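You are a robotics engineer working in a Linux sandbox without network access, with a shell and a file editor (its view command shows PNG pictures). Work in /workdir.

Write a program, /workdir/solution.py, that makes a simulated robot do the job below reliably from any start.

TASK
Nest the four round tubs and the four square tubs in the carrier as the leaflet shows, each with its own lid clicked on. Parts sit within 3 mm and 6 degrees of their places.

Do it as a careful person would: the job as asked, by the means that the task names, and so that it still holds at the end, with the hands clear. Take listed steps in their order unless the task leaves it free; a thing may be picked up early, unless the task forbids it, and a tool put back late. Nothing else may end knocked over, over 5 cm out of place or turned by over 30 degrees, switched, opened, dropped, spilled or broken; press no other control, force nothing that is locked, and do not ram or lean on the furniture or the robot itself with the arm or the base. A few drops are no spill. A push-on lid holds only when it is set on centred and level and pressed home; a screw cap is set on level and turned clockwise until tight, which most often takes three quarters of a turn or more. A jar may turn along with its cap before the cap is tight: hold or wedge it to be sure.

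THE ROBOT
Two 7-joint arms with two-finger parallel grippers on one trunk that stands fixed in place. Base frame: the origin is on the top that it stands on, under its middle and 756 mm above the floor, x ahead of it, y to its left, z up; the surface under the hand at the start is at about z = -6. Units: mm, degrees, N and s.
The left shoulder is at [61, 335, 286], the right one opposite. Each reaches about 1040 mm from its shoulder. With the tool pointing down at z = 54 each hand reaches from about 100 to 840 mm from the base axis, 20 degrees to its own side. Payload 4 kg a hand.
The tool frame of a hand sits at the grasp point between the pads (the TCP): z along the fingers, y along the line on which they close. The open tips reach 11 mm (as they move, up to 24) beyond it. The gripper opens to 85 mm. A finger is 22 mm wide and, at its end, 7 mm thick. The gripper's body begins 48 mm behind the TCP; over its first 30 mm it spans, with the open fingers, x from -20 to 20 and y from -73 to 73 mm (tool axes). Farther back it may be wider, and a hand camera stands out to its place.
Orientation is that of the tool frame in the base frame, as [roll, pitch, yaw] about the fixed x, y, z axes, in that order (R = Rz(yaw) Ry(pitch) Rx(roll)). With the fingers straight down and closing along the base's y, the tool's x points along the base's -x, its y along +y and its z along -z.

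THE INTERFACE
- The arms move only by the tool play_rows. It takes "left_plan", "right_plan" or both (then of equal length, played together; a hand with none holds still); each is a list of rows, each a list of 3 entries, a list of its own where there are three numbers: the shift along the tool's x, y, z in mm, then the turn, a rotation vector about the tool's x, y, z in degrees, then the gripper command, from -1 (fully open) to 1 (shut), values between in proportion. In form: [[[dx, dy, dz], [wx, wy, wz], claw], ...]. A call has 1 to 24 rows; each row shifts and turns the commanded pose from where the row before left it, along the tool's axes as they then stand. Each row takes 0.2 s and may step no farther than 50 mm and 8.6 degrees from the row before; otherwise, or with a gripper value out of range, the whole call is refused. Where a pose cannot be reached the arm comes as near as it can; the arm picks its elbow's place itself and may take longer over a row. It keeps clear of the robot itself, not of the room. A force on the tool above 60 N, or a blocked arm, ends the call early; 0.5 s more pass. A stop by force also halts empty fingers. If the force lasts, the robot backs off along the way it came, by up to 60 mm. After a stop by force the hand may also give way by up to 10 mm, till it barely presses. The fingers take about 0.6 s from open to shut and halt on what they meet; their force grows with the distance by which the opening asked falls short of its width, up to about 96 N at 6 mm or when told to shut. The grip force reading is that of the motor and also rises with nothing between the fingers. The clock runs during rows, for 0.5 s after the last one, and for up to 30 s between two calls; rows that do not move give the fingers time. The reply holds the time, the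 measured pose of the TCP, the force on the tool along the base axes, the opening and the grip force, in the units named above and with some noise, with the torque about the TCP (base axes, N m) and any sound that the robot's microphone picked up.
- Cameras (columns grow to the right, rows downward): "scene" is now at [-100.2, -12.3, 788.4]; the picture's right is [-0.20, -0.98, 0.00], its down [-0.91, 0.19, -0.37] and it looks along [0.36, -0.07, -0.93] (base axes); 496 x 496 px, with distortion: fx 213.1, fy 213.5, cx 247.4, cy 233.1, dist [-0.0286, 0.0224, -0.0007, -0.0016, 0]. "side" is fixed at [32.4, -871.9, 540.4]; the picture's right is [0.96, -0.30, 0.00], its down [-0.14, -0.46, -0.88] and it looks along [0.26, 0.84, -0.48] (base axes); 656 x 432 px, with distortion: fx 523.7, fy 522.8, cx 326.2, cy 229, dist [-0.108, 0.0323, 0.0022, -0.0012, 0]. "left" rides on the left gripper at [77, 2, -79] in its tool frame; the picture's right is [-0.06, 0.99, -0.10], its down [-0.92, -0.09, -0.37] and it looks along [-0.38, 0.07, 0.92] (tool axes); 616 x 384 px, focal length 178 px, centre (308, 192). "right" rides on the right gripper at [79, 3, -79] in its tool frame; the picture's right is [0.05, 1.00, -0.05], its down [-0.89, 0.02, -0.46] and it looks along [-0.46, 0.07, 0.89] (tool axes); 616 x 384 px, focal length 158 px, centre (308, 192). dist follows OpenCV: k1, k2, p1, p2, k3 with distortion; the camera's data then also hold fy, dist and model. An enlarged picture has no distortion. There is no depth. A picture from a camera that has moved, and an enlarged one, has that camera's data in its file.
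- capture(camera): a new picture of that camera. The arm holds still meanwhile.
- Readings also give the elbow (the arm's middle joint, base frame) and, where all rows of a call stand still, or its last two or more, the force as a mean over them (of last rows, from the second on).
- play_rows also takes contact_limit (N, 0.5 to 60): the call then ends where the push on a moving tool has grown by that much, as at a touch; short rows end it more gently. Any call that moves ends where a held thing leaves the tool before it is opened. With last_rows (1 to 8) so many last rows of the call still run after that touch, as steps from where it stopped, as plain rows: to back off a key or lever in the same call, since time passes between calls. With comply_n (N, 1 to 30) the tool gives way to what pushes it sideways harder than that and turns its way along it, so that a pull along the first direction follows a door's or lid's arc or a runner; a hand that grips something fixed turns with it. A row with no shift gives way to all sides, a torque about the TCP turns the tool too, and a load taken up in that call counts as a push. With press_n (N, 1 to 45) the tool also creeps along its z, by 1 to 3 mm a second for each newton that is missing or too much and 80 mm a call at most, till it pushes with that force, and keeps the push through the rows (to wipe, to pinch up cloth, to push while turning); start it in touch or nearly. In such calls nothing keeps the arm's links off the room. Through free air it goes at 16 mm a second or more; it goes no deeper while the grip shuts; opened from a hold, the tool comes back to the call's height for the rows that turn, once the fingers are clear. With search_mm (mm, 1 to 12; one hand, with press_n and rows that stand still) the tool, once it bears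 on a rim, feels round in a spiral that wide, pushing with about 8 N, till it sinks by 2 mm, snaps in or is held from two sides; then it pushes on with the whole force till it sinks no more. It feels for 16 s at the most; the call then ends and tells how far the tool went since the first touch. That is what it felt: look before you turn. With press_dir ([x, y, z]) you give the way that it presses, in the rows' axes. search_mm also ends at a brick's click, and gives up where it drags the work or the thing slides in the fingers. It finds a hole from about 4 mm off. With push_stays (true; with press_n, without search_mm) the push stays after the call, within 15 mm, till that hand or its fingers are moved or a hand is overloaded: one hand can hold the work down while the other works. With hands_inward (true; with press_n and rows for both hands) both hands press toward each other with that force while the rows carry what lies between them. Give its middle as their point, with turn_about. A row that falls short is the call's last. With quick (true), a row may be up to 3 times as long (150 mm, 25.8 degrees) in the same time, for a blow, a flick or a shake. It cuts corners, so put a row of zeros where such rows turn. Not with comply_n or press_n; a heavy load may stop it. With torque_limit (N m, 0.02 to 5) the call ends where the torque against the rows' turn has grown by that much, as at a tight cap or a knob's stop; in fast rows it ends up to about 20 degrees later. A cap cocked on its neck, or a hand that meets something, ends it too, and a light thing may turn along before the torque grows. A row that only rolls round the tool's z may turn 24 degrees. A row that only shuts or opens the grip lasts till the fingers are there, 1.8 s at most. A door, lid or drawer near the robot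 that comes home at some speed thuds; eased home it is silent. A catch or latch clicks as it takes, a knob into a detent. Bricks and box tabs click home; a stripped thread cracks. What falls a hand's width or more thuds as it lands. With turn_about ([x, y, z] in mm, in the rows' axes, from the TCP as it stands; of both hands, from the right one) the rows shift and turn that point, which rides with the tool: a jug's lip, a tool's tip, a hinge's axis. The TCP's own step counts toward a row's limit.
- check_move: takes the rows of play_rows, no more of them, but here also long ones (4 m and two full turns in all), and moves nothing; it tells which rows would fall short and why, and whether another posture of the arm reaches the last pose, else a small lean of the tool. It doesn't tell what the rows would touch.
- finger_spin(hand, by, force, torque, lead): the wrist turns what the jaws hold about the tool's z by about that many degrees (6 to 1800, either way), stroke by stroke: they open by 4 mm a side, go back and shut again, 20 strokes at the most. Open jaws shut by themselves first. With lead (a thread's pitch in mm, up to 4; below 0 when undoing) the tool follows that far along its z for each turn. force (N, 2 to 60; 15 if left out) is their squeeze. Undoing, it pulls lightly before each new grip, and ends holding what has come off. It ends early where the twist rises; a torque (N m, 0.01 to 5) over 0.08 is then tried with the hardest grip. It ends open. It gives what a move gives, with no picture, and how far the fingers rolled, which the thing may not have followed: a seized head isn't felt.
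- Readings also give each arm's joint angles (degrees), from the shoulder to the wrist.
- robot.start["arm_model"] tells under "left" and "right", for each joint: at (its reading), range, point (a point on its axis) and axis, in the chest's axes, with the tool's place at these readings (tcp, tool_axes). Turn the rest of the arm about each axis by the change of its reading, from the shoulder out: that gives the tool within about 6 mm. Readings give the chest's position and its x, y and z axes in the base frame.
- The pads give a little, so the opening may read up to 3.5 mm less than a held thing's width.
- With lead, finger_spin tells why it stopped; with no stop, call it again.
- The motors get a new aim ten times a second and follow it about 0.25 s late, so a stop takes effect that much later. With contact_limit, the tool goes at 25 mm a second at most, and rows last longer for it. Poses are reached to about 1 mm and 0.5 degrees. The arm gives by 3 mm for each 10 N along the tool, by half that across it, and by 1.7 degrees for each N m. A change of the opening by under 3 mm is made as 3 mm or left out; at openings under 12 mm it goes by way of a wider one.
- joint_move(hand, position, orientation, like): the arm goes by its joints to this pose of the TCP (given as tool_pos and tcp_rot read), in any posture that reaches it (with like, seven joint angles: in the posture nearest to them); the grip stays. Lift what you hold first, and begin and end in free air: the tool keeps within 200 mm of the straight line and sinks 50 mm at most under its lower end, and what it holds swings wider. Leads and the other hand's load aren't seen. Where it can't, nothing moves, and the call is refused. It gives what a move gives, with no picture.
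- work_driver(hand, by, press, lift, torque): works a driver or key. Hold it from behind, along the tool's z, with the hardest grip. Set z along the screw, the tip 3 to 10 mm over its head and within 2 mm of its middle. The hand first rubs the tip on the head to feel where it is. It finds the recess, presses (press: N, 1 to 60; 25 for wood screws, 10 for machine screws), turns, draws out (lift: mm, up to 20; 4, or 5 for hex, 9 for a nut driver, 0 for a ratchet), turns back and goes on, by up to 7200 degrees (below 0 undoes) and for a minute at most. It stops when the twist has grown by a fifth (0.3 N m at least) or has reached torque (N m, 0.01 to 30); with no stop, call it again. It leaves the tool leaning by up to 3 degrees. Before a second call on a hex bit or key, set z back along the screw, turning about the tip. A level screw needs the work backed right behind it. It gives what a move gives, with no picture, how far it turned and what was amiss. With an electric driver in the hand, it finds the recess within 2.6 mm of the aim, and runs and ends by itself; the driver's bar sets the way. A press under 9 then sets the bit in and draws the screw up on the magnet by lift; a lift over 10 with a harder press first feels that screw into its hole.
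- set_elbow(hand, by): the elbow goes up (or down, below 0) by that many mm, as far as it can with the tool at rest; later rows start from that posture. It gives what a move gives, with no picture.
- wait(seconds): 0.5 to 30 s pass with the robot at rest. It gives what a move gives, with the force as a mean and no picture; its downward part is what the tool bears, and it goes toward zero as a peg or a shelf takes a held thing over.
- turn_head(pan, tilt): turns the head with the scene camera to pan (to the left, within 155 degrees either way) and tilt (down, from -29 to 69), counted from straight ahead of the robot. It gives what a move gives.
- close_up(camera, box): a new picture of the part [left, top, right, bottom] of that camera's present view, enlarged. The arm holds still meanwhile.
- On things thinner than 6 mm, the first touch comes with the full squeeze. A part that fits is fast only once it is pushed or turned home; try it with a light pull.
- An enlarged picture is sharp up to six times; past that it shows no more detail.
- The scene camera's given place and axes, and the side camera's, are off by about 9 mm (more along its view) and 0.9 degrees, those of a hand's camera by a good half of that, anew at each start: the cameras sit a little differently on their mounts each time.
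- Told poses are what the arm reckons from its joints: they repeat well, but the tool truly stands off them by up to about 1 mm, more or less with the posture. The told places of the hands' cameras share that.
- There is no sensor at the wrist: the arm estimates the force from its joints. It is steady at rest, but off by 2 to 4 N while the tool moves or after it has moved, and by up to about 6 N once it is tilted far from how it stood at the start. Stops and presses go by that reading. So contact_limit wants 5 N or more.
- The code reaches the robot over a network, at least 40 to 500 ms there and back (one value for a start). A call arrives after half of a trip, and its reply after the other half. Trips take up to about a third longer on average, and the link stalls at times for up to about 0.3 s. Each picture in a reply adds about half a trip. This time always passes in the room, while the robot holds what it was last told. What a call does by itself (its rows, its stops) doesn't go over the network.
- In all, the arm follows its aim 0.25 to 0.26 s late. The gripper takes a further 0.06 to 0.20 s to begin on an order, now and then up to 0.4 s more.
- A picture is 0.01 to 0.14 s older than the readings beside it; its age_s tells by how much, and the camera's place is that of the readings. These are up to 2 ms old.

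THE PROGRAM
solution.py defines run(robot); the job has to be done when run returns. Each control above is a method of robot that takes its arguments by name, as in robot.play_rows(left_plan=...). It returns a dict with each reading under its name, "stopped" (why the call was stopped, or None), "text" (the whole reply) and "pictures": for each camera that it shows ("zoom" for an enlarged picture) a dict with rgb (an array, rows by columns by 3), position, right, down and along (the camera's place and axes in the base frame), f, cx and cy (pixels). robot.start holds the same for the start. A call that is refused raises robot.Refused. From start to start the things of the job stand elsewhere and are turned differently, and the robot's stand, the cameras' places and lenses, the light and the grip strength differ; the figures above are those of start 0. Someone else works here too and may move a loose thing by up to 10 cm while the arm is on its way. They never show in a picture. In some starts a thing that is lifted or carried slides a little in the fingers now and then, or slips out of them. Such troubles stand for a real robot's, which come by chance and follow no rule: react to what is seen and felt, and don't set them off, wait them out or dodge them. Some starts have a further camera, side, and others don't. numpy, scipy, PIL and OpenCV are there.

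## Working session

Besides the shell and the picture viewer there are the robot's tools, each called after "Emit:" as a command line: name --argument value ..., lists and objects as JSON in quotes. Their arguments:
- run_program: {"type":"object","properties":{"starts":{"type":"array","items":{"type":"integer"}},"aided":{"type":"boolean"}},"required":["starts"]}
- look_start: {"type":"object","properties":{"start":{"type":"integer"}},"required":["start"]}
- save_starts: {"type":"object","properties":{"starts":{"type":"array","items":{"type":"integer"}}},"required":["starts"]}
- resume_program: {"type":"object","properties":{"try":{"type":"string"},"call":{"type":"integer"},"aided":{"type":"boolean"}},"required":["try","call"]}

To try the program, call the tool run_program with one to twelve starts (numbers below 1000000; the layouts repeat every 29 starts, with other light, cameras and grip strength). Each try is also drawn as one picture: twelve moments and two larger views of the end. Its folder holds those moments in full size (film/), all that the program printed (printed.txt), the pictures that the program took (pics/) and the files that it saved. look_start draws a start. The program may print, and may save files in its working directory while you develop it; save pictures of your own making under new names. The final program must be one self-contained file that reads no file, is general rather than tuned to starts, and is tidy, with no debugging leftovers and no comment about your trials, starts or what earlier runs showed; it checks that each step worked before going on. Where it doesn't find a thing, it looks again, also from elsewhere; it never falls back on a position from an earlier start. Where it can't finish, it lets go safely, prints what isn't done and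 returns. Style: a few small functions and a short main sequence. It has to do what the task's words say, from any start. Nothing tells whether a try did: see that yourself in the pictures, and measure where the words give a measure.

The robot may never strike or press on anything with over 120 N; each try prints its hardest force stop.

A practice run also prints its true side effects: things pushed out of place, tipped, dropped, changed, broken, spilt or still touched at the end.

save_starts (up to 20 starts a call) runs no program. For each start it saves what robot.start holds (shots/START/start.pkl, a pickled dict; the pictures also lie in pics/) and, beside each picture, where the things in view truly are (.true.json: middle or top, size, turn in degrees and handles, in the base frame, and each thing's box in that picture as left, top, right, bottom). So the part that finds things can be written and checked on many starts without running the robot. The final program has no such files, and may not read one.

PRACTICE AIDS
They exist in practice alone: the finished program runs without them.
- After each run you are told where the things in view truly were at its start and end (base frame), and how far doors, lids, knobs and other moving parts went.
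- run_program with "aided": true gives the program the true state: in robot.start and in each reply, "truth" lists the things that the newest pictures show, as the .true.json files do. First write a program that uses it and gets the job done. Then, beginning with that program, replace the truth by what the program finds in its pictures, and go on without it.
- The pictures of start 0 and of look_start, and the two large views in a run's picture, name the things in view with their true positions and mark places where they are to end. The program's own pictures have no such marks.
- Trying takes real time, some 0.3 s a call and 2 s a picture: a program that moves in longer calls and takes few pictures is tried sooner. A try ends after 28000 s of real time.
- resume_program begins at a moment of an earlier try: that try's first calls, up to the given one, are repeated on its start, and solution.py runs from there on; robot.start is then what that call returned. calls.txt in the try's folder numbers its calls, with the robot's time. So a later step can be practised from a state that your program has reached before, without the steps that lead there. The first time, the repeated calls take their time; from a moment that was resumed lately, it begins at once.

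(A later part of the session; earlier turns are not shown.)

```bash
cd /workdir && cat sol/a_base.py sol/a_parts.py sol/b_vision.py
```

```text
"""Nest two sets of four tubs in their carrier and click their lids on, in the leaflet's order.

Tubs are held from the inside, since no finger fits between two nested walls; lids are held by
their knobs. Every place comes from fitting the parts' outlines to the hand cameras' pictures.
Units are mm, degrees and N. Poses are 4 x 4 matrices in the robot's base frame.
"""
import itertools
import re
from contextlib import suppress
from typing import NamedTuple, Optional

import cv2
import numpy as np
from scipy.ndimage import gaussian_filter1d
from scipy.optimize import least_squares
from scipy.spatial.transform import Rotation

UP = np.array([0.0, 0.0, 1.0])


class Trouble(Exception):
    """A step did not work out, and may be tried again."""


class NoHold(Trouble):
    """The fingers have met nothing."""


class Failure(Exception):
    """The job can't be finished."""


# ---------------------------------------------------------------- poses

def shift(x, y, z):
    pose = np.eye(4)
    pose[:3, 3] = x, y, z
    return pose


def turn(x=0.0, y=0.0, z=0.0):
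    """The pose of a rotation vector."""
    pose = np.eye(4)
    pose[:3, :3] = cv2.Rodrigues(np.radians([x, y, z]))[0]
    return pose


def turn_of(pose):
    return Rotation.from_matrix(pose[:3, :3]).as_rotvec(degrees=True)


def inverse(pose):
    return np.linalg.inv(pose)


def apply(pose, points):
    return np.asarray(points) @ pose[:3, :3].T + pose[:3, 3]


def upright(x, y, z, yaw):
    return shift(x, y, z) @ turn(z=yaw)


def levelled(pose):
    return upright(*pose[:3, 3], yaw_of(pose))


def at_height(pose, z):
    return shift(0, 0, z - pose[2, 3]) @ pose


def between(a, b, share):
    """The pose that share of the way from one pose to another."""
    return shift(*(b - a)[:3, 3] * share) @ a @ turn(*turn_of(inverse(a) @ b) * share)


def stages(a, b, step):
    """Poses from one to another, no more than `step` and 8 degrees apart."""
    way = inverse(a) @ b
    count = int(max(np.linalg.norm(way[:3, 3]) / step, np.linalg.norm(turn_of(way)) / 8)) + 1
    return [between(a, b, stage / count) for stage in range(1, count + 1)]


def yaw_of(pose):
    return np.degrees(np.arctan2(pose[1, 0], pose[0, 0]))


def tilt_of(pose):
    return np.degrees(np.arccos(np.clip(pose[2, 2], -1, 1)))


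def apart(a, b):
    """The level distance between two poses."""
    return np.linalg.norm(a[:2, 3] - b[:2, 3])


def wrap(angle, period=360.0):
    return (angle + period / 2) % period - period / 2


def unit(vector):
    return vector / (np.linalg.norm(vector, axis=-1, keepdims=True) + 1e-12)


def tool_pose(point, heading, lean=0.0, beyond=0.0):
    """Fingers down, camera toward `heading`, leaning about the jaws' line, with `point` that far beyond the TCP."""
    return upright(*point, heading) @ turn(x=180) @ turn(y=lean) @ shift(0, 0, -beyond)


# ---------------------------------------------------------------- the things of the job

SIZES = ("large", "medium", "small", "tiny")
LARGE, SMALL, TINY = 0, 2, 3
HUES = {"purple": 266, "teal": 178, "orange": 23, "yellow": 45}
KNOB, SKIRT = 16.0, 10.3
WIDEST = 85.0
PAD_THICK, PAD_WIDE = 7.0, 22.0
BACK_THICK, BACK_WIDE = 13.5, 13.0  # a finger with the block on its back
LINK_WIDE = 26.0
LINK_PROFILE = (22.8, 29.8, 37.8, 45.0), (42.8, 45.2, 56.0, 64.0)  # how far the links stand out, at what height


def outline(half_x, half_y, corner, count):
    """Points evenly spread round a rounded rectangle or circle, and their outward normals."""
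    angles = np.concatenate([np.radians(90 * k + np.linspace(0, 90, 24)) for k in range(4)] + [[0]])
    normals = np.stack([np.cos(angles), np.sin(angles), 0 * angles], 1)
    quadrants = np.repeat([[1, 1, 0], [-1, 1, 0], [-1, -1, 0], [1, -1, 0], [1, 1, 0]], [24, 24, 24, 24, 1], 0)
    points = quadrants * [half_x - corner, half_y - corner, 0] + corner * normals
    length = np.append(0, np.cumsum(np.linalg.norm(np.diff(points, axis=0), axis=1)))
    stops = (np.arange(count) + 0.5) / count * length[-1]
    points, normals = (np.stack([np.interp(stops, length, v) for v in a.T], 1) for a in (points, normals))
    return points, unit(normals)


def silhouette(top, normals, eye, drop):
    """The outline of a wall that hangs from `top`: its foot where it faces the eye, else its top."""
    return top - UP * drop * (np.sum((eye - top) * normals, axis=1, keepdims=True) > 0)


class Contour(NamedTuple):
    """A line on a thing: a narrow stripe of a tone, or an edge where the tone ends along `normals`."""
    points: np.ndarray
    normals: np.ndarray
    tone: str = "bright"
    stripe: bool = False


class Thing:
    """Measures are nominal and go with `scale`. The origin is the middle of the foot."""
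    scale = 1.0
    pose = colour = None

    @property
    def top(self):
        return apply(self.pose, self.height * self.scale * UP)

    def contours_from(self, view, pose, count):
        eye = apply(inverse(pose), view.pose[:3, 3]) / self.scale
        return self.contours(eye, count)


class Carrier(Thing):
    name, period, radius, height = "carrier", 360, 125.0, 24.0
    well_offset = 58.0
    covered = 0  # -1 or 1 while a tub hides the end at -x or +x

    def contours(self, eye, count):
        points, normals = outline(114, 57, 7.5, count)
        shown = points[:, 0] * self.covered < 10
        found = [Contour(points[shown] + self.height * UP, normals[shown])]
        for middle, corner in ((-self.well_offset, 42.55), (self.well_offset, 6.1)):
            if middle * self.covered <= 0:
                points, normals = outline(42.55, 42.55, corner, count // 2)
                found.append(Contour(silhouette(points + [middle, 0, 23.4], -normals, eye, 14.7), -normals))
        return found

    def floor(self, square):
        return np.array([self.well_offset * (1 if square else -1), 0, 4.8])

    def well(self, square):
        return self.pose @ shift(*self.scale * self.floor(square))


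class Laden(Carrier):
    """The carrier together with the outermost part of each nest."""

    def __init__(self, carrier, outermost):
        self.scale, self.outermost = carrier.scale, outermost

    def contours(self, eye, count):
        edge, *wells = super().contours(eye, count)
        found = [edge] + [wells[square] for square in (False, True) if square not in self.outermost]
        for square, part in self.outermost.items():
            foot = self.floor(square) + part.rise * UP
            found += [line._replace(points=line.points + foot) for line in part.contours(eye - foot, count // 2)]
        return found


class Part(Thing):
    """`rise` is its place's height over the well's floor; `holding` and `loose` are openings of the jaws."""

    def __init__(self, level, square, kind, half):
        self.level, self.square, self.half, self.colour = level, square, half, list(HUES)[level]
        self.name = f"{SIZES[level]} {'square' if square else 'round'} {kind}"
        self.period, self.radius = (90, 1.33 * half) if square else (0, half)

    def ring(self, half, corner, count):
        return outline(half, half, corner if self.square else half, count)

    def headings(self, pose):
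        """The hand's headings in which the fingers fit."""
        return yaw_of(pose) + np.arange(0, 360, self.period or 15)

    def turned_like(self, pose, like):
        """Of the poses that the part's symmetry makes the same, the one nearest to `like` in its turn."""
        gap = yaw_of(like) - yaw_of(pose)
        return pose @ turn(z=gap - (wrap(gap, 90) if self.square else 0))

    def grip(self, pose, heading, lean=0.0):
        """Where the tool is when it holds the part."""
        middle, beyond = (self.height * self.scale - 4) * UP, tip_beyond(self.holding) + 4 - self.bite_at(lean)
        return pose @ tool_pose(middle, heading - yaw_of(pose), lean, beyond)


class Tub(Part):
    def __init__(self, level, square):
        super().__init__(level, square, "tub", 44.0 - 8 * level)
        self.tub, self.height, self.rise = self, 84.5 - 19.5 * level, 3.0 * level
        self.core = np.zeros(2)  # from its axis to the common middle of itself and what it contains

    def contours(self, eye, count):
        rim, normals = self.ring(self.half - 1, 4.4, count)
        return [Contour(rim + self.height * UP, normals, "bright", True),
                Contour(rim + 0.9 * normals + (self.height - 8.9) * UP, normals, self.colour, True)]

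    def room(self, width):
        """How far from the axis something that wide can go before it meets the wall."""
        inner = (self.half - 2.5) * self.scale
        return inner if self.square else np.sqrt(inner ** 2 - width ** 2 / 4)

    def bite_at(self, lean):
        return 14 + 0.1 * abs(lean)

    @property
    def touching(self):
        """The opening at which the fingers' backs meet the wall."""
        return 2 * (self.room(BACK_WIDE) - BACK_THICK) - 0.3

    @property
    def holding(self):
        return max(self.touching + 3.8, 8.0)

    @property
    def loose(self):
        return max(self.touching - 7.4, 0.0)

    def is_held_at(self, width):
        """The jaws open against the wall as if it weren't there, so their width tells nothing."""
        return True


class Nested(Tub):
    """A tub in its nest, from straight above. Unless its level faces catch the light, its band is all that shows."""

    def __init__(self, tub, glinting):
        super().__init__(tub.level, tub.square)
        self.scale, self.glinting = tub.scale, glinting

    def contours(self, eye, count):
        rim, band = super().contours(eye, count)
        points, normals = self.ring(self.half - 4.05, 0.5, count)
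        glint = Contour(points + 3 * UP, normals) if self.level == TINY else rim
        return [band, glint if self.glinting else band._replace(tone="dark")]


class Lid(Part):
    height, skirt_top = 21.7, SKIRT
    holding, loose = 7.0, 26.0

    def __init__(self, tub):
        super().__init__(tub.level, tub.square, "lid", tub.half + 2.25)
        self.tub, self.rise = tub, tub.rise + tub.height - 6.7

    def contours(self, eye, count):
        points, normals = self.ring(self.half, 7.9, count)
        near, drop = (self.skirt_top, SKIRT) if eye[2] > self.skirt_top else (self.skirt_top - SKIRT, -SKIRT)
        return [Contour(silhouette(points + near * UP, normals, eye, drop), normals, self.colour)]

    def bite_at(self, lean):
        return min(7.0 if self.level == TINY else 8.0, 10.5 * self.scale - 0.19 * abs(lean))

    def is_held_at(self, width):
        return abs(width - KNOB * self.scale) < 3.5


class Overturned(Lid):
    """A lid with its hollow side up. It is held by its skirt: from within if it is large or walled in."""
    skirt_top = Lid.height

    def __init__(self, lid, walled_in):
        super().__init__(lid.tub)
        self.scale, self.pose = lid.scale, lid.pose @ shift(0, 0, (SKIRT - self.height) * lid.scale)
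        if self.level == LARGE or walled_in:
            self.touching = 2 * (self.tub.room(PAD_WIDE) + 2.7 - PAD_THICK)
            self.holding, self.loose, self.bite = self.touching + 8, self.touching - 10, 6.0
        else:
            self.touching = 2 * self.half * self.scale
            self.holding, self.loose, self.bite = self.touching - 14, min(self.touching + 12, WIDEST), 9.0

    def bite_at(self, lean):
        return self.bite

    def is_held_at(self, width):
        return width > self.touching - 7
# ---------------------------------------------------------------- pictures

def offset(values):
    """The pose of three shifts and a rotation vector."""
    return shift(*values[:3]) @ turn(*values[3:6])


class View:
    """A picture with its camera."""

    def __init__(self, picture, error=(0, 0, 0, 0, 0, 0)):
        self.rgb = picture["rgb"]
        self.focal, self.centre = picture["f"], np.array([picture["cx"], picture["cy"]])
        self.size = np.array(self.rgb.shape[1::-1])
        self.told = shift(*picture["position"])
        self.told[:3, :3] = np.transpose([picture["right"], picture["down"], picture["along"]])
        self.pose = self.told @ offset(error)
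        self.channels = {}

    def depth(self, points):
        return np.maximum((points - self.pose[:3, 3]) @ self.pose[:3, 2], 1.0)

    def project(self, points):
        across = (points - self.pose[:3, 3]) @ self.pose[:3, :2]
        return self.centre + self.focal * across / self.depth(points)[..., None]

    def slide(self, pose, height, point):
        """The pose at another height that keeps a point of it on the same line of sight."""
        sight = self.pose[:3, 3] - apply(pose, point)
        return shift(*sight * (height - pose[2, 3]) / sight[2]) @ pose

    def box(self, centre, radius):
        """The part of the picture, in the picture's proportions, that shows a level disc."""
        angles = np.radians(np.arange(0, 360, 15))
        ring = np.stack([np.cos(angles), np.sin(angles), 0 * angles], 1)
        pixels = np.clip(self.project(centre + radius * ring), 0, self.size)
        low, high = pixels.min(0), pixels.max(0)
        half = self.size / 2 * max(1 / 6, *((high - low) / self.size))
        middle = np.clip((low + high) / 2, half, self.size - half)
        return [int(round(v)) for v in (*(middle - half), *(middle + half))]

    def channel(self, tone):
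        """Brightness or darkness against the surroundings, or the amount of a colour once the cast is taken out."""
        if tone not in self.channels:
            rgb = cv2.GaussianBlur(self.rgb.astype(np.float32), (0, 0), 0.7)
            grey = rgb.mean(2)
            if tone in HUES:
                lit = rgb[grey >= np.percentile(grey, 40)][::7] + 1
                rgb = rgb / np.median(lit / lit.mean(1, keepdims=True), axis=0) / np.median(lit)
                angles = np.radians(np.array([0, 120, 240]) - HUES[tone])
                image = np.maximum(rgb @ np.cos(angles) - 0.7 * abs(rgb @ np.sin(angles)), -0.05)
            else:
                image = (grey if tone == "bright" else -grey) / (cv2.blur(cv2.blur(grey, (41, 41)), (41, 41)) + 10)
            self.channels[tone] = image.astype(np.float32)
        return self.channels[tone]

    def sample(self, tone, points, blur):
        """A channel at a grid of points, blurred by so many mm; NaN outside the picture."""
        sigma = blur * self.focal / np.median(self.depth(points))
        image = cv2.GaussianBlur(self.channel(tone), (0, 0), min(sigma, 8))
        pixels = (self.project(points) - 0.5).astype(np.float32)
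        return cv2.remap(image, pixels, None, cv2.INTER_LINEAR, borderValue=np.nan)


def evidence(contour, contrast):
    """Contrast squashed to -1..1, so that a long faint line outweighs a short strong one."""
    usual = (0.02 if contour.stripe else 0.08) if contour.tone in HUES else (0.03 if contour.stripe else 0.15)
    contrast = np.nan_to_num(contrast)
    return np.maximum(contrast / (abs(contrast) + usual), 0 if contour.stripe else -0.3)


def contrast_maps(view, contour, grid, cell):
    """For 24 directions, how much each cell of a level grid looks like the contour."""
    image = view.sample(contour.tone, grid, max(0.5, 0.5 * cell))
    pixel = np.median(view.depth(grid)) / view.focal
    gap = max(2.2, 1.6 * cell, 2 * pixel) / cell
    beside = [cv2.warpAffine(image, np.array([[1, 0, -gap * np.cos(a)], [0, 1, -gap * np.sin(a)]]),
                             image.shape[::-1], borderValue=np.nan) for a in np.radians(np.arange(0, 360, 15))]
    if contour.stripe:
        return 2 * [evidence(contour, image - np.maximum(beside[k], beside[k - 12])) for k in range(12)]
    return [evidence(contour, beside[k - 12] - beside[k]) for k in range(24)]


def colour_fit(view, thing, places):
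    """From 0.5 to 1, how well the colour about each place suits a lid, which is coloured, or a tub, which is clear."""
    if thing.colour is None:
        return 1.0
    colour = view.sample(thing.colour, places + (thing.height - 12) * UP, 0.3 * thing.half)
    coloured = np.clip(np.nan_to_num(colour) / 0.08 - 0.7, 0, 1)
    return 0.5 + 0.5 * (coloured if isinstance(thing, Lid) else 1 - coloured)


def search(view, thing, guess, radius, cell, swing=180.0):
    """The best upright pose at the guess's height, within `radius` and `swing` of it, and its score."""
    step = np.degrees(2.2 * cell / thing.radius)
    steps = int(min(swing, thing.period / 2) / step + 0.5)
    yaws = yaw_of(guess) + step * np.arange(-steps, steps + 1)
    inner, border = int(radius / cell), int(1.05 * thing.radius * thing.scale / cell) + 4
    ticks = cell * np.arange(-inner - border, inner + border + 1)
    grid = np.stack(np.meshgrid(ticks, ticks, [0.0]), -1)[:, :, 0] + guess[:3, 3]
    size = 2 * inner + 1
    scores, votes = np.zeros((len(yaws), size, size), np.float32), 0
    for contour in thing.contours_from(view, guess, 48):
        maps = contrast_maps(view, contour, grid + contour.points[:, 2].mean() * thing.scale * UP, cell)
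        votes += len(contour.points)
        for score, yaw in zip(scores, yaws):
            cells = np.rint(apply(turn(z=yaw), contour.points) * thing.scale / cell).astype(int) + border
            ways = np.rint((np.degrees(np.arctan2(contour.normals[:, 1], contour.normals[:, 0])) + yaw) / 15)
            for (column, row, _), way in zip(cells, ways.astype(int) % 24):
                score += maps[way][row:row + size, column:column + size]
    grid = grid[border:-border, border:-border]
    scores *= colour_fit(view, thing, grid) / votes
    best, row, column = np.unravel_index(scores.argmax(), scores.shape)
    return upright(*grid[row, column], yaws[best]), scores.max()


def best_of(finds):
    return max(finds, key=lambda found: found[1])


def search_any_size(view, thing, guess, *limits):
    """Like `search`, for a thing whose apparent size is in doubt: it is tried nearer and farther."""
    sight = view.pose[:3, 3] - guess[:3, 3]
    shares = np.arange(-0.15, 0.16, 0.03)
    return best_of(search(view, thing, shift(*sight * share) @ guess, *limits) for share in shares)


class Sighting:
    """Where one view shows a thing's contours, looked for within `reach` of where a pose puts them."""

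    def __init__(self, view, thing, pose, reach):
        self.view, self.thing = view, thing
        found = [self.trace(contour, pose, reach) for contour in thing.contours_from(view, pose, 120)]
        self.points, self.pixels, self.across, self.weights = (np.concatenate(a) for a in zip(*found))

    def trace(self, contour, pose, reach):
        view, points = self.view, apply(pose, contour.points * self.thing.scale)
        pixels = view.project(points)
        outward, along = (view.project(points + v @ pose[:3, :3].T) - pixels
                          for v in (contour.normals, np.cross(UP, contour.normals)))
        across = unit(along[:, ::-1] * [1, -1])
        across *= np.sign(np.sum(across * outward, axis=1, keepdims=True))
        per_mm = (view.focal / view.depth(points))[:, None]
        offsets = np.arange(-reach - 3, reach + 3.01, 0.1)
        lines = pixels[:, None] + (across * per_mm)[:, None] * offsets[:, None]
        profile = np.mean([cv2.remap(view.channel(contour.tone), (lines + t * along[:, None] - 0.5).astype(np.float32),
                                     None, cv2.INTER_LINEAR, borderValue=np.nan) for t in (-1, -0.5, 0, 0.5, 1)], 0)
        if contour.stripe:
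            contrast = -200 * gaussian_filter1d(profile, 10, order=2, truncate=5, mode="nearest")
        else:
            sigma = max(4.0, 1.5 * reach, 10 / per_mm.mean())
            contrast = -3.5 * sigma * gaussian_filter1d(profile, sigma, order=1, mode="nearest")
        contrast = np.nan_to_num(contrast[:, 30:-30])
        peaks = (contrast > np.roll(contrast, 1, 1)) & (contrast >= np.roll(contrast, -1, 1))
        peaks[:, [0, -1]] = False
        strength = np.maximum(evidence(contour, contrast), 0) * peaks
        best = (strength * (1 - 0.5 * (offsets[30:-30] / reach) ** 2)).argmax(1)
        rows = np.arange(len(best))
        return contour.points, lines[rows, best + 30], across / per_mm, strength[rows, best]

    def gaps(self, pose):
        pixels = self.view.project(apply(pose, self.points * self.thing.scale))
        return np.sum((pixels - self.pixels) * self.across, axis=1)

    def misfit(self, pose, tolerance):
        """Residuals for least squares, in which far-off points count little."""
        gaps = self.gaps(pose) / tolerance
        return self.weights * np.sign(gaps) * np.sqrt(np.log1p(gaps ** 2))

    def support(self, pose):
        return np.mean(self.weights * (abs(self.gaps(pose)) < 0.6))


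# Doubts about a guessed pose: three shifts and three turns.
AT_ITS_HEIGHT = (20, 20, 0.01, 0.01, 0.01, 20)
NEAR_ITS_HEIGHT = (20, 20, 0.8, 0.01, 0.01, 20)
AT_ANY_HEIGHT = (20, 20, 20, 0.01, 0.01, 20)
ABOUT_LEVEL = (20, 20, 20, 5, 5, 20)
ANY_WAY = (20, 20, 20, 20, 20, 20)


def refine(views, thing, guess, doubt, reaches=(2.0, 1.2)):
    """The pose near the guess that fits the contours best, and its support from 0 to 1."""
    values = np.zeros(6)
    doubt = np.array(doubt, float) * [1, 1, 1, 1, 1, 1 if thing.period else 0]

    def misfit(trial):
        return np.concatenate([s.misfit(guess @ offset(trial * doubt), reach / 4) for s in sightings] + [trial])

    for reach in reaches:
        sightings = [Sighting(view, thing, guess @ offset(values * doubt), reach) for view in views]
        values = least_squares(misfit, values, method="lm", max_nfev=150, ftol=1e-4).x
    pose = guess @ offset(values * doubt)
    return pose, np.mean([s.support(pose) for s in sightings])


def find(view, thing, guess, radius, doubt=AT_ITS_HEIGHT, swing=180.0):
    """The thing's pose within `radius` of the guess, and its support."""
    cell = np.clip(radius / 20, 0.7, 1.5)
    return refine([view], thing, search(view, thing, guess, radius, cell, swing)[0], doubt)


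def measure(view, thing, guess, radius, swing=180.0):
    """Like `find`, for a close view. Reflections and other walls offer wrong outlines, so several fits compete."""
    starts = [search(view, thing, shift(0, 0, z) @ levelled(guess), radius, 0.7, swing)[0]
              for z in (-4.5, -1.5, 1.5, 4.5)]
    return best_of(refine([view], thing, start, AT_ANY_HEIGHT) for start in [guess] + starts)


def find_loose(view, part, guess, radius):
    """Like `find`, for a part that stands alone and must not be taken for its tub or lid."""
    pose, support = find(view, part, guess, radius, NEAR_ITS_HEIGHT)
    return pose, support * colour_fit(view, part, pose[None, None, :3, 3]).item()


def find_fallen(views, lid, guess, radius):
    """Like `find`, for a lid that may lie aslant on other things. It takes several views to tell which way."""
    level = search_any_size(views[0], lid, levelled(guess), radius, 2.5)[0]
    starts = [level @ turn(*slant) for slant in [np.zeros(3), *25 * outline(1, 1, 1, 6)[1]]]
    starts = [guess] + [refine(views[:1], lid, start, ANY_WAY, (7.0, 4.0, 2.0))[0] for start in starts]
    pose, support = best_of(refine(views, lid, start, ANY_WAY, (7.0, 4.0, 2.0, 1.2)) for start in starts)
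    return best_of([(pose, support - 0.04), refine(views, lid, levelled(pose), AT_ANY_HEIGHT)])


def calibrate(views, carrier, leeway):
    """From views of the carrier, how a hand camera sits off its told place. Also corrects the carrier's pose and scale."""
    guess, scale, values = carrier.pose, carrier.scale, np.zeros(13)
    doubt = np.concatenate([[6, 6, 10, 0.6, 0.6, 0.6], leeway])

    def adopt(trial):
        trial = trial * doubt
        for view in views:
            view.pose = view.told @ offset(trial)
        carrier.pose, carrier.scale = guess @ offset(trial[6:]), scale + trial[12]

    def misfit(trial):
        adopt(trial)
        return np.concatenate([s.misfit(carrier.pose, tolerance) for s in sightings] + [trial])

    starts = [refine([view], carrier, search_any_size(view, carrier, guess, 50, 3.0, 8)[0], ABOUT_LEVEL, (5, 2))[0]
              for view in views]
    for tolerance in (3.0, 0.6, 0.3):
        sightings = [Sighting(view, carrier, start, 1.5) for view, start in zip(views, starts)]
        values = least_squares(misfit, values, method="lm", max_nfev=400, ftol=1e-5).x
        adopt(values)
        starts = [carrier.pose] * len(views)
    return (values * doubt)[:6], np.mean([s.support(carrier.pose) for s in sightings])
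```

```bash
cd /workdir && cat sol/c_arm.py sol/d_plan.py
```

```text
# ---------------------------------------------------------------- arms

CAMERA_OUT = 78.0  # from the tool's axis to the hand camera
TOUCH, HARDEST_PRESS = 6.0, 44.0
GIVE_OUTWARD = 0.24  # for each mm that the arm gives upward


def tip_beyond(opening):
    """How far the finger tips reach beyond the TCP: they swing on links of 57.5 mm."""
    return np.sqrt(57.5 ** 2 - (opening / 2 - 5.5) ** 2) - 33.0


class Arm:
    def __init__(self, robot, name):
        self.robot, self.name = robot, name
        model = robot.start["arm_model"][name]
        joints = np.array(model["point"])
        self.shoulder = np.append(joints[0, :2], joints[1, 2]) + robot.start["chest position"]
        self.posts = [np.array(each["point"][0][:2]) for each in robot.start["arm_model"].values()] + [np.zeros(2)]
        self.upper_arm = np.linalg.norm(joints[3] - joints[1])
        self.forearm = np.linalg.norm(joints[5] - joints[3])
        self.hand = np.linalg.norm(model["tcp"] - joints[5])
        self.swing_sense = model["axis"][0][2]
        self.clicks = 0
        self.balked = []  # goals that it did not get to
        self.load = self.held = None  # the part in the fingers, and its pose in the tool's frame
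        self.read(robot.start)
        self.opening = min(self.width, WIDEST)
        picture = robot.capture(camera=name)["pictures"][name]
        self.lens = View(picture)
        self.told_mount = inverse(self.pose) @ self.lens.told
        self.camera_error = np.zeros(6)
        self.squint = 0.0  # how far off the jaws' middle the camera sees what they hold

    def read(self, reply):
        self.pose = shift(*reply[self.name + "_tool_pos"])
        self.pose[:3, :3] = Rotation.from_euler("xyz", reply[self.name + "_tcp_rot"], degrees=True).as_matrix()
        self.width = reply[self.name + "_gripper_width"]
        self.elbow = np.array(reply[self.name + "_elbow"])
        self.joints = reply[self.name + "_joint angles"]
        self.push = reply[self.name + "_wrist_force"][2]

    # what the arm can reach

    def wrist(self, pose):
        return pose[:3, 3] - self.hand * pose[:3, 2] - self.shoulder

    def forearm_in_tool(self, pose):
        """The forearm's direction in the tool's axes, with the elbow up."""
        wrist = self.wrist(pose)
        span = np.linalg.norm(wrist)
        along = np.clip((span ** 2 + self.forearm ** 2 - self.upper_arm ** 2) / (2 * span * self.forearm), -1, 1)
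        upward = unit(UP - wrist * wrist[2] / span ** 2)
        return (along * wrist / span - np.sqrt(1 - along ** 2) * upward) @ pose[:3, :3]

    def twist(self, pose):
        forearm = self.forearm_in_tool(pose)
        return np.degrees(np.arctan2(forearm[1], forearm[0]))

    def reaches(self, pose, spare=0.0):
        span = np.linalg.norm(self.wrist(pose))
        bend = np.degrees(np.arccos(self.forearm_in_tool(pose)[2]))
        return (248 + spare < span < 729 - spare and 8 < bend < 114
                and abs(self.twist(pose)) < 165 - 3 * spare and abs(self.bearing(pose[:3, 3])) < 130)

    def bearing(self, point):
        return np.degrees(np.arctan2(point[1] - self.shoulder[1], point[0] - self.shoulder[0]))

    def rest(self, bearing):
        """A pose high up and close to the arm's own column."""
        return tool_pose(apply(upright(*self.shoulder[:2], 0, bearing), [260, 0, 330]), bearing)

    def within_reach(self, pose):
        """The pose, shifted level as far as the arm's length and the robot's own posts demand."""
        for _ in range(2):
            for post, (out, least) in itertools.product(self.posts, ((0, 135), (CAMERA_OUT, 105))):
                away = apply(pose, [out, 0, 0])[:2] - post
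                pose = shift(*unit(away) * max(least - np.linalg.norm(away), 0), 0) @ pose
            wrist = self.wrist(pose)
            radius = np.linalg.norm(wrist[:2])
            least = np.sqrt(max(250 ** 2 - wrist[2] ** 2, 200 ** 2))
            most = np.sqrt(728 ** 2 - wrist[2] ** 2)
            pose = shift(*wrist[:2] * (np.clip(radius, least, most) / radius - 1), 0) @ pose
        return pose

    # moving

    def play(self, steps, **options):
        """Plays steps (poses, each in the frame of the one before) and gives the last reply."""
        claw = float(np.clip(1 - 2 * self.opening / WIDEST, -1, 1))
        rows = [[step[:3, 3].tolist(), turn_of(step).tolist(), claw] for step in steps]
        for first in range(0, len(rows), 24):
            reply = self.robot.play_rows(**{self.name + "_plan": rows[first:first + 24]}, **options)
            self.read(reply)
            self.clicks += bool(re.search("heard:.*(snap|click)", reply["text"]))
            self.mind_load(reply)
            if reply["stopped"]:
                break
        return reply

    def mind_load(self, reply):
        """Keeps the load's pose up to date, and notices when it is lost."""
        if self.load:
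            if "left the tool" in reply["text"] or not self.load.is_held_at(self.width):
                self.load = None
                raise Trouble("it slipped out of the fingers")
            self.load.pose = self.pose @ self.held

    def follow(self, path, **options):
        path = [self.pose] + list(path)
        return self.play([inverse(a) @ b for a, b in zip(path, path[1:])], **options)

    def line(self, goal, step=40.0, **options):
        return self.follow(stages(self.pose, goal, step), **options)

    def miss(self, goal):
        """How far the tool is from a pose. A millimetre of height or a degree counts as half a millimetre."""
        error = inverse(self.pose) @ goal
        return max(apart(self.pose, goal), np.linalg.norm(error[:3, 3]) / 2, np.linalg.norm(turn_of(error)) / 2)

    def settle(self, goal, within=0.4):
        """Goes to a pose and corrects; very short moves overshoot, so they are asked for by half."""
        for _ in range(7):
            if self.miss(goal) > within:
                self.line(between(self.pose, goal, 1.0 if self.miss(goal) > 1.4 else 0.5))
        if self.miss(goal) > within + 1.5:
            self.balked.append(goal)
            raise Trouble(f"the {self.name} hand does not get to its place")

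    def lower(self, goal, step=5.0):
        """Goes down to a pose, but stops at a touch. Gives the way that is left."""
        stopped = self.line(goal, step, contact_limit=TOUCH)["stopped"]
        return (inverse(self.pose) @ goal)[2, 3] if stopped else 0.0

    def feel_down(self, goal, step=5.0):
        """Like `lower`, but tries twice: a single stop may be noise in the force reading."""
        left = self.lower(goal, step)
        return self.lower(goal, step) if left > 1.5 else left

    def lower_freely(self, goal):
        """Goes down to a pose that ought to be free."""
        if self.feel_down(goal) > 1.5:
            self.balked.append(goal)
            raise Trouble(f"something is in the {self.name} hand's way")

    def press_until_click(self, lowest):
        """Pushes down harder and harder, as long as the tool stays above a height, then eases off.

        Under load the arm gives way outward, which would drag the work along: the steps make up for it.
        """
        start, free, clicks = self.pose, self.push, self.clicks
        way = GIVE_OUTWARD * unit((self.shoulder - start[:3, 3]) * [1, 1, 0]) - UP
        asked = np.zeros(3)
        while self.clicks == clicks and self.push - free < HARDEST_PRESS and self.pose[2, 3] > lowest and asked[2] > -50:
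            step = 3.0 * way + 0.5 * (start - self.pose)[:3, 3] * [1, 1, 0]
            if self.play([shift(*step @ start[:3, :3])])["stopped"]:
                return
            asked += step
        eased = np.append(asked[:2], asked[2] - (self.pose - start)[2, 3])
        self.play([shift(*-eased / 2 @ start[:3, :3])] * 2)

    def lift(self, height, step=10.0):
        self.line(shift(0, 0, height) @ self.pose, step)

    def rise(self, height):
        for _ in range(3):
            if self.pose[2, 3] < height - 3:
                self.line(self.within_reach(at_height(self.pose, height)), step=30.0)

    def route(self, goal, swing, count):
        """Poses on the way to a goal, with the tool swinging that far about the vertical."""
        way = goal[:3, 3] - self.pose[:3, 3]
        start = shift(*-self.pose[:3, 3]) @ self.pose
        lean = turn_of(inverse(turn(z=swing) @ start) @ goal)
        path = []
        for t in np.arange(1, count + 1) / count:
            t -= 0.06 * np.sin(2 * np.pi * t)
            place = self.pose[:3, 3] + way * t
            outward = (place - self.shoulder) * [1, 1, 0]
            place = place + unit(outward) * max(0.0, 200 - np.linalg.norm(outward)) * np.sin(np.pi * t)
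            path.append(self.within_reach(upright(*place, swing * t) @ start @ turn(*lean * t)))
        return path

    def swing_to(self, goal):
        """Of the two ways round to the goal's heading, the one that keeps the wrist off its stop."""
        forearm = (self.wrist(self.pose) + self.shoulder - self.elbow) @ self.pose[:3, :3]
        now = np.degrees(np.arctan2(forearm[1], forearm[0]))
        short = wrap(yaw_of(goal) - yaw_of(self.pose))

        def strain(swing):
            twists = [now] + [self.twist(pose) for pose in self.route(goal, swing, 12)]
            return abs(np.unwrap(twists, period=360)[-1]) + abs(swing) / 100
        return min((short, short - 360, short + 360), key=strain)

    def travel(self, goal, floor):
        """Goes to a pose: up, across with the TCP no lower than `floor`, and down, feeling its way below that."""
        over = at_height(goal, max(floor, goal[2, 3], self.pose[2, 3]))
        self.rise(over[2, 3])
        swing = self.swing_to(over)
        count = len(stages(self.pose, over, 32.0))
        path = [self.pose] + self.route(over, swing, max(count, int(abs(swing) / 5.6) + 1))
        stopped = self.follow(pose for a, b in zip(path, path[1:]) for pose in stages(a, b, 46.0))["stopped"]
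        if stopped:
            self.balked.append(goal)
            raise Trouble(f"the {self.name} hand was {stopped}")
        if goal[2, 3] < floor - 10:
            self.settle(self.within_reach(at_height(goal, floor)), within=3.0)
            self.lower_freely(goal)
        self.settle(goal, within=3.0)

    @property
    def wound(self):
        """How far the upper arm has rolled about itself. It grows with use, and leads the shoulder to its stop."""
        return abs(self.joints[2])

    def unwind(self):
        """With the hand at a rest, rolls the upper arm back, if there is room for that."""
        position = self.pose[:3, 3].tolist()
        angles = Rotation.from_matrix(self.pose[:3, :3]).as_euler("xyz", degrees=True).tolist()
        like = [float(self.swing_sense * self.bearing(position)), 0, 0, self.joints[3], 0, self.joints[5], 0]
        with suppress(self.robot.Refused):
            self.read(self.robot.joint_move(hand=self.name, position=position, orientation=angles, like=like))

    def jaws(self, opening):
        self.opening = max(opening, 0.0)
        return self.play([np.eye(4)])

    # looking

    @property
    def mount(self):
        return self.told_mount @ offset(self.camera_error)

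    def look(self, centre=None, radius=0.0):
        """A picture of the hand camera, enlarged to a ball about `centre` if one is given."""
        if centre is None:
            return View(self.robot.capture(camera=self.name)["pictures"][self.name], self.camera_error)
        self.lens.pose = self.pose @ self.mount
        reply = self.robot.close_up(camera=self.name, box=self.lens.box(centre, radius))
        return View(reply["pictures"]["zoom"], self.camera_error)



# ---------------------------------------------------------------- planning

HAND = np.array([[0, -32, -30, 18], [0, 32, -30, 18], [0, -48, -60, 25], [0, 48, -60, 25],
                 [0, 0, -130, 50], [0, 0, -230, 55], [88, 0, -79, 30]])  # balls: x, y, z, radius
COMPASS = outline(1, 1, 1, 16)[1]
LEANS = (0, 6, -6, 12, -12, 18, -18, 25, -25, 32, -32)
HOVER = 50.0  # the hand takes a last look from this far above its grip
RELAY = 15.0  # the cost of setting a part down on the way
ELBOW_ROOM = 260.0


class Move(NamedTuple):
    """One way to carry a part: to its nest, or to a spot from which the other arm gets it there."""
    cost: float
    arm: Arm
    lean: float
    take_heading: float
    put_heading: float
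    spot: Optional[np.ndarray]


class Bench:
    """The arms, the things of the job, and the room between them."""

    def __init__(self, robot):
        self.arms = [Arm(robot, name) for name in ("left", "right")]
        self.carrier = Carrier()
        self.tubs = [Tub(level, square) for level in range(4) for square in (False, True)]
        self.parts = self.tubs + [Lid(tub) for tub in reversed(self.tubs)]
        self.nested, self.done = [], []
        self.spots = {}
        self.table, self.tray = -5.0, 16.0
        self.extents = np.full(len(COMPASS), np.inf)

    def other(self, arm):
        return self.arms[arm is self.arms[0]]

    def standing(self):
        """The parts that stand in the open, as far as they are found."""
        hidden = [arm.load for arm in self.arms] + [part for part in self.nested if part.level != LARGE]
        return [part for part in self.parts if part.pose is not None and part not in hidden]

    def walls_around(self, pose, part=None):
        """The nested large tub that stands about a pose, unless it is the part itself."""
        return next((tub for tub in self.tubs[:2]
                     if tub is not part and tub in self.nested and apart(tub.pose, pose) < 22), None)

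    def mark_work_area(self):
        """Where the parts stand there is room to set them down; beyond the outermost, other things may stand."""
        self.spots = {part: at_height(part.pose, self.tray) for part in self.parts}
        self.extents = np.max([COMPASS @ part.top + part.radius for part in self.standing()], axis=0)

    def place_of(self, part):
        """Where a part belongs: a large tub in its well, a loose lid on its tub, the rest in the large tub's middle."""
        outer = self.tubs[part.square]
        if part is outer:
            return self.carrier.well(part.square)
        if isinstance(part, Lid) and part not in self.nested:
            return part.tub.pose @ shift(0, 0, (part.rise - part.tub.rise) * part.scale)
        return shift(*-part.tub.core, part.rise * part.scale) @ outer.pose

    def cruise(self, load=None):
        """The TCP's height at which the fingers and their load pass over everything of the job."""
        return self.table + 112 * self.carrier.scale + 40 + (load.height * load.scale - 8 if load else 0)

    def over_nest(self, arm, pose, heading, lean, load):
        """The hand's pose, and its cost, from which the camera sees all of a nest past the load.

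        With the heading in which the hand works there, what is left of the camera's error cancels out.
        """
        height = max(self.table + (205 if load and load.level == LARGE else 180), self.cruise(load))
        best, least = self.vantage(arm, pose[:3, 3], height, [heading], lean=lean)
        for swing in (40, -40, 80, -80):
            if least > 3 + abs(swing) / 40:
                turned, cost = self.vantage(arm, pose[:3, 3], height, [heading + swing], lean=lean)
                best, least = min((best, least), (turned, cost + 3 + abs(swing) / 40), key=lambda option: option[1])
        return best, least

    def awkwardness(self, arm, pose, near=None):
        """The cost of a pose of the hand; infinite if out of reach or in collision. Things at `near` are left out."""
        if not arm.reaches(pose):
            return np.inf
        balls, radii = apply(pose, HAND[:, :3]), HAND[:, 3]
        pillars = np.array([[*post, np.inf, 72] for post in arm.posts]
                           + [[*part.top, part.radius * part.scale] for part in self.standing()
                              if near is None or apart(part.pose, near) > 22])
        sideways = np.linalg.norm(balls[:, None, :2] - pillars[:, :2], axis=2) - pillars[:, 3]
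        gaps = np.hypot(np.maximum(sideways, 0), np.maximum(balls[:, 2:] - pillars[:, 2], 0)).min(1) - radii
        gaps = np.minimum(gaps, balls[:, 2] - radii - self.tray)
        if gaps.min() < 2:
            return np.inf
        outside = (balls @ COMPASS.T - self.extents).max(1) + radii
        exposure = np.maximum(np.minimum(2 * outside, 250) - (balls[:, 2] - radii - self.table), 0).max()
        doubt = sum(600 / (30 + apart(pose, goal) + np.linalg.norm(turn_of(inverse(pose) @ goal))) for goal in arm.balked)
        return max(30 - gaps.min(), 0) / 5 + exposure / 15 + (arm.twist(pose) / 120) ** 4 + doubt

    def vantage(self, arm, point, height, headings, back=CAMERA_OUT, lean=0.0):
        """The best of the poses that have the camera above a point, and its cost."""
        options = []
        for heading in headings:
            wanted = tool_pose([*point[:2], height], heading) @ shift(-back, 0, 0) @ turn(y=lean)
            pose = arm.within_reach(wanted)
            options.append((pose, self.awkwardness(arm, pose) + (apart(pose, wanted) / 22) ** 2))
        return min(options, key=lambda option: option[1])

    def best_heading(self, arm, part, pose, lean, in_nest=False):
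        """The cost and the heading of the easiest way to hold a part at a pose."""
        def cost(heading):
            grip = part.grip(pose, heading, lean)
            above = shift(0, 0, 100 - part.rise if in_nest else HOVER) @ grip
            if not (arm.reaches(grip, spare=4) and arm.reaches(above, spare=2)):
                return np.inf
            total = self.awkwardness(arm, grip, pose)
            if self.walls_around(pose, part) and part.level != LARGE:
                total += 180 - tilt_of(grip)
            if in_nest:
                total += self.over_nest(arm, pose, heading, lean, part)[1]
            return total
        return min((cost(heading), heading) for heading in part.headings(pose))

    def free_spots(self, part):
        """The places from which parts were taken and which have room for this one."""
        def need(other, owner):
            return part.scale * (part.half + other.half if owner is part else part.radius + other.radius + 4)

        others = [other for other in self.standing() if other is not part]
        return [spot for owner, spot in self.spots.items()
                if all(apart(spot, other.pose) > need(other, owner) for other in others)]

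    def moves(self, part, start, spots):
        """All moves of a part from `start` to one of the spots; the spot None is its nest."""
        for arm, lean in itertools.product(self.arms, LEANS):
            taking, take_heading = self.best_heading(arm, part, start, lean)
            for spot in spots:
                if taking < np.inf and (spot is not None or lean == 0 or part is self.tubs[part.square]):
                    end = self.place_of(part) if spot is None else spot
                    putting, put_heading = self.best_heading(arm, part, end, lean, spot is None)
                    cost = taking + putting + abs(lean) * (1.5 if spot is None else 0.5) + apart(start, end) / 200
                    yield Move(cost, arm, lean, take_heading, put_heading, spot)

    def plan(self, part):
        """The next move on the part's cheapest way to its nest, or None. What lies aslant is first set down level."""
        options = list(self.moves(part, part.pose, [None])) if tilt_of(part.pose) < 3 else []
        if all(move.cost > RELAY for move in options):
            for spot in sorted(self.free_spots(part), key=lambda spot: abs(spot[1, 3]))[:5]:
                onward = min((move.cost for move in self.moves(part, spot, [None])), default=np.inf)
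                options += [move._replace(cost=move.cost + RELAY + onward)
                            for move in self.moves(part, part.pose, [spot])]
        return min((move for move in options if move.cost < np.inf), key=lambda move: move.cost, default=None)

    def stance(self, part):
        """The arm, lean and heading with which to get at a part in its nest; a hand that is near is preferred."""
        place, options = self.place_of(part), []
        for arm, lean in itertools.product(self.arms, LEANS if part is self.tubs[part.square] else [0]):
            cost, heading = self.best_heading(arm, part, place, lean, in_nest=True)
            options.append((cost + 1.5 * abs(lean) + apart(arm.pose, place) / 20, arm, lean, heading))
        return min(options, key=lambda option: option[0])[1:]

    def make_room(self, arm, poses):
        """Swings the other arm outward until it is clear of this arm at these poses and between them."""
        idle = self.other(arm)
        reach = np.concatenate([np.linspace(a[:2, 3], b[:2, 3], 6) for a, b in zip([arm.pose] + poses, poses)])
        swept = np.linspace(arm.shoulder[:2], reach, 8).reshape(-1, 2)

        def gap(pose):
            hand = np.linspace(idle.shoulder[:2], apply(pose, [CAMERA_OUT, 0, 0])[:2], 6)[3:]
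            return np.linalg.norm(np.vstack([hand, pose[:2, 3]])[:, None] - swept, axis=2).min()

        if gap(idle.pose) < ELBOW_ROOM:
            rests = [idle.rest(np.sign(idle.shoulder[1]) * bearing) for bearing in range(0, 91, 15)]
            rest = max(rests, key=lambda pose: min(gap(pose), ELBOW_ROOM + 20))
            if idle.miss(rest) > 10:
                idle.travel(rest, self.cruise())
                idle.unwind()

    def go(self, arm, goal):
        self.make_room(arm, [goal])
        arm.travel(goal, self.cruise(arm.load))

    def rest_arms(self, *arms):
        for arm in arms:
            self.go(arm, arm.rest(0))
            arm.unwind()

    def limber_up(self, arm):
        """Unwinds an empty arm that needs it."""
        if arm.wound > 70:
            self.go(arm, arm.rest(arm.bearing(arm.pose[:3, 3])))
            arm.unwind()
```

```bash
cd /workdir && cat sol/e_look.py
```

```text
# ---------------------------------------------------------------- finding things

ALL_ROUND = range(0, 360, 15)
CALIBRATION_STANCES = (-90, 260, 30), (-90, 160, 60), (0, 160, 0), (0, 160, 100), (90, 160, 60), (90, 260, 30)
INSPECTION_STANCES = (0, 180, 10), (-100, 180, -20), (100, 180, -20)
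SEEN, GLIMPSED = 0.36, 0.27  # the support from which a fit counts: of a thing in the open, and of one partly hidden


class Lookout(Bench):
    """Keeps the things' poses up to date."""

    def find_carrier(self):
        """A rough pose of the carrier, from high up."""
        for bearing in (0, -35, 35):
            finds = []
            for arm in self.arms:
                self.go(arm, arm.rest(bearing))
                view = arm.look()
                guess = upright(300, arm.pose[1, 3] / 2, self.table, 0)
                pose, score = search_any_size(view, self.carrier, guess, 300, 4.0)
                finds.append((view.slide(pose, self.table, np.zeros(3)), score))
            self.carrier.pose, score = best_of(finds)
            note("find", self.carrier, score)
            if score > 0.52:
                return
        raise Trouble("the carrier is not to be seen")

    def views_around(self, arm, centre, radius, stances, aside=0.0):
        """Pictures of a point. Each stance is the hand's turn, its height, and how far it stands back."""
        views = []
        for swing, height, back in stances:
            headings = arm.bearing(centre) + swing + np.arange(-15, 16, 15)
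            pose, cost = self.vantage(arm, self.over_work(centre + aside), self.table + height, headings, back)
            if cost < np.inf:
                self.go(arm, pose)
                views.append(arm.look(centre, radius))
        return views

    def touch_carrier(self):
        """Feels the height of the bridge between the wells, and so the table's. Gives the arm that did it."""
        height = self.carrier.top[2] + tip_beyond(0)
        options = [(*self.vantage(arm, self.carrier.top, height + 35, ALL_ROUND, back=0), arm) for arm in self.arms]
        pose, _, arm = min(options, key=lambda option: option[1] + apart(option[0], self.carrier.pose))
        self.go(arm, pose)
        if not arm.feel_down(at_height(pose, height - 25), step=2.0):
            raise Trouble("the carrier is not felt where it was seen")
        self.carrier.pose = shift(0, 0, arm.pose[2, 3] - height) @ self.carrier.pose
        arm.rise(arm.pose[2, 3] + 115)
        return arm

    def calibrate_cameras(self):
        """Measures the cameras' mounts, the things' scale and the table's height on the carrier."""
        self.carrier.scale = 1.0
        self.find_carrier()
        views = {}
        for arm in self.arms:
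            views[arm] = self.views_around(arm, self.carrier.top, 145, CALIBRATION_STANCES)
            self.calibrate_camera(arm, views[arm], (30, 30, 5, 0.01, 0.01, 5, 0.05))
        feeler = self.touch_carrier()
        scale = np.mean([self.calibrate_camera(arm, views[arm], (5, 5, 0.1, 0.01, 0.01, 2, 0.02)) for arm in self.arms])
        before = self.carrier.pose
        self.see_carrier(feeler)
        if apart(self.carrier.pose, before) > 4:
            raise Trouble("the carrier has moved")
        for thing in [self.carrier] + self.parts:
            thing.scale = scale
        self.table, self.tray = before[2, 3], before[2, 3] + 21

    def calibrate_camera(self, arm, views, leeway):
        error, support = calibrate(views, self.carrier, leeway)
        note("cal", self.carrier, error, support, self.carrier.scale)
        if support < SEEN:
            raise Trouble("the views of the carrier disagree")
        arm.camera_error = error
        return self.carrier.scale

    @property
    def middle(self):
        """About the middle of the work area: the carrier, with a tray to either side."""
        return np.clip(self.carrier.top, [270, -np.inf, -np.inf], [380, np.inf, np.inf])

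    def over_work(self, point):
        """The nearest point within the work area. Walls may stand beyond it."""
        room = np.array([150, 400, np.inf])
        return np.clip(point, self.middle - room, self.middle + room)

    def viewpoint(self, point, height):
        """The arm that best gets its camera above a point, and its pose there."""
        options = [(np.inf, None, None)]
        for arm in self.arms:
            headings = arm.bearing(point) + np.arange(-90, 91, 30)
            pose, cost = self.vantage(arm, self.over_work(point), self.table + height, headings, back=50)
            options.append((cost + np.linalg.norm(point - arm.shoulder) / 50, arm, pose))
        return min(options, key=lambda option: option[0])[1:]

    def look_down(self, point, height, radius):
        """A picture of a point's surroundings, or None if no hand gets there."""
        arm, pose = self.viewpoint(point, height)
        if arm:
            self.go(arm, pose)
            return arm.look(point + 30 * UP, radius)
        return None

    def overviews(self, station):
        """Pictures from above, beginning near a point: first of the work area, then of what lies around it."""
        near = [self.middle + [x, y, 0] for y in (-380, -200, 0, 200, 380) for x in (-90, 90)]
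        far = [self.middle + [x, y, 0] for y in range(-570, 571, 190) for x in (-200, 0, 230)]
        for stations in (near, far):
            while stations:
                station = stations.pop(np.linalg.norm(np.array(stations) - station, axis=1).argmin())
                view = self.look_down(station, 270, 190)
                if view:
                    yield view, station

    def survey(self):
        """Finds every part on the trays."""
        best = dict.fromkeys(self.parts, 0.0)
        for count, (view, station) in enumerate(self.overviews(self.arms[1].shoulder), 1):
            for part in self.parts:
                pose, support = find_loose(view, part, shift(*station[:2], self.tray), 170)
                if support > best[part]:
                    part.pose, best[part] = pose, support
            if count >= 10 and min(best.values()) > SEEN + 0.08:
                break
        note("survey", count, [note("survey", part, best[part]) for part in self.parts] and "")
        missing = [part.name for part in self.parts if best[part] < SEEN]
        if missing:
            raise Trouble("not to be seen: " + ", ".join(missing))
        self.tray = np.median([tub.pose[2, 3] for tub in self.tubs])
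        self.mark_work_area()

    def see_carrier(self, arm):
        self.carrier.covered = (self.tubs[1] in self.nested) - (self.tubs[0] in self.nested)
        pose, support = find(arm.look(self.carrier.top, 135), self.carrier, self.carrier.pose, 20, swing=4)
        note("see", self.carrier, support, pose)
        if support < 0.25:
            raise Trouble("the carrier is not where it was")
        self.carrier.pose = pose

    def see_loose(self, arm, part):
        """Measures a part below the hand. Gives how far it is from where it was thought to be."""
        before, view = part.pose, arm.look(part.top, part.radius + 25)
        pose, support = measure(view, part, before, 14)
        note("see", part, support, pose)
        if support < 0.3:
            raise Trouble("it is not where it was")
        part.pose = part.turned_like(pose, before)
        return apart(pose, before)

    def in_view(self, part):
        """The nested parts that bear on a part's place, from the outside in."""
        things = [tub for tub in self.tubs[part.square::2] if tub.level <= part.level]
        if part in self.nested:
            things[-1] = part
        return [thing for thing in things if thing in self.nested]

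    def find_nested(self, view, part, guess):
        """A part's pose in its nest, or None. A large one can come to rest too high, and then it doesn't count."""
        models = [part] if isinstance(part, Lid) else [Nested(part, glinting) for glinting in (True, False)]
        guess = at_height(levelled(guess), self.place_of(part)[2, 3])
        pose, support = best_of(measure(view, model, guess, 9, swing=20) for model in models)
        proud = pose[2, 3] - guess[2, 3]
        pose = view.slide(pose, guess[2, 3], (part.height - 8) * UP)
        note("nest", part, support, pose, proud, "resid", (pose - guess)[:2, 3])
        enough = 0.3 if any(arm.load for arm in self.arms) else 0.38
        return pose if support > enough and -7 < proud < (3.5 if part.level == LARGE else 7) else None

    def see_nest(self, arm, part):
        """Measures what decides a part's place, and the part itself if it is there."""
        outer = self.tubs[part.square]
        if outer not in self.nested:
            self.see_carrier(arm)
            return
        view = arm.look(outer.top, outer.radius + 16)
        for thing in self.in_view(part):
            pose = self.find_nested(view, thing, thing.pose)
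            if pose is None:
                raise Trouble(f"the {thing.name} is not seen in its nest")
            thing.pose = pose

    def check_nest(self, arm, part):
        """A last look past the load, to see that the nest is still there. The widest parts hide too much of it."""
        outer = self.tubs[part.square]
        if part.half < outer.half - 7:
            pose, support = find(arm.look(outer.top, outer.radius + 16), outer, outer.pose, 14, swing=4)
            note("check", outer, support, apart(pose, outer.pose), pose)
            if support < 0.18 or apart(pose, outer.pose) > 4:
                raise Trouble("the nest is not where it was")

    def see_held(self, arm):
        """Measures how the load sits in the fingers."""
        part, expected = arm.load, arm.pose @ arm.held
        view = arm.look(apply(expected, (part.height - 8) * UP), part.radius + 14)
        slid, support = measure(view, part, expected, 10, swing=15)
        tilted, tilted_support = refine([view], part, slid, ABOUT_LEVEL, (4.0, 2.0, 1.2))
        note("held", part, support, slid, tilted_support, tilt_of(tilted), (slid - expected)[:3, 3])
        pose, support = best_of([(slid, support), (tilted, tilted_support - 0.08)])
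        if support < 0.25:
            arm.load = None
            raise Trouble("it is not in the fingers")
        if np.linalg.norm((pose - expected)[:3, 3]) < 2:
            pose = between(expected, pose, 0.5)
        arm.held = inverse(arm.pose) @ pose

    def seek_carrier(self):
        """Finds the carrier again, and with it all that is nested."""
        before = self.carrier.pose
        laden = Laden(self.carrier, {part.square: part for part in self.nested if part.level == LARGE})
        for height in (270, 330, 200):
            view = self.look_down(self.carrier.top, height, 210)
            if view:
                pose, support = find(view, laden, search(view, laden, before, 130, 3.0, 70)[0], 8, swing=4)
                note("seek", self.carrier, support, pose)
                if support > 0.22:
                    self.carrier.pose = pose
                    for part in self.nested:
                        part.pose = pose @ inverse(before) @ part.pose
                    return
        raise Failure("the carrier is lost")

    def spot(self, views, part, guess, radius):
        """The best fit of a loose part near a guess. A tub stands on a tray or on the table."""
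        if isinstance(part, Lid):
            pose, support = find_fallen(views, part, guess, radius)
            return pose, (support - 0.08) * (-25 < pose[2, 3] - self.table < 130)
        return best_of(find_loose(view, part, at_height(guess, ground), radius)
                       for view in views for ground in (self.tray, self.table))

    def inspect(self, part, guess):
        """Looks from three sides at what may be the part, and toward its face if it is aslant. Gives the best fit."""
        arm, top = self.viewpoint(guess[:3, 3], 180)[0], apply(guess, (part.height - 12) * UP)
        views = arm and self.views_around(arm, top, part.radius + 40, INSPECTION_STANCES, 90 * guess[:3, 2])
        return self.spot(views, part, guess, 30) if views else (None, 0.0)

    def seek(self, part):
        """Finds a loose part again."""
        inspected = []
        for view, station in self.overviews(part.top):
            finds = [self.spot([view], part, shift(*station + [x, y, 10]), 100)
                     for x in (-95, 95) for y in (-95, 95)]
            for guess, support in sorted(finds, key=lambda found: -found[1]):
                if support > GLIMPSED and all(apart(guess, other) > 15 for other in inspected):
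                    note("seek", part, support, guess, tilt_of(guess))
                    inspected.append(guess)
                    pose, support = self.inspect(part, guess)
                    note("seek2", part, support, pose, support and tilt_of(pose))
                    if support > (GLIMPSED if isinstance(part, Lid) else SEEN):
                        part.pose = pose
                        return
        raise Failure(f"the {part.name} is lost")
```

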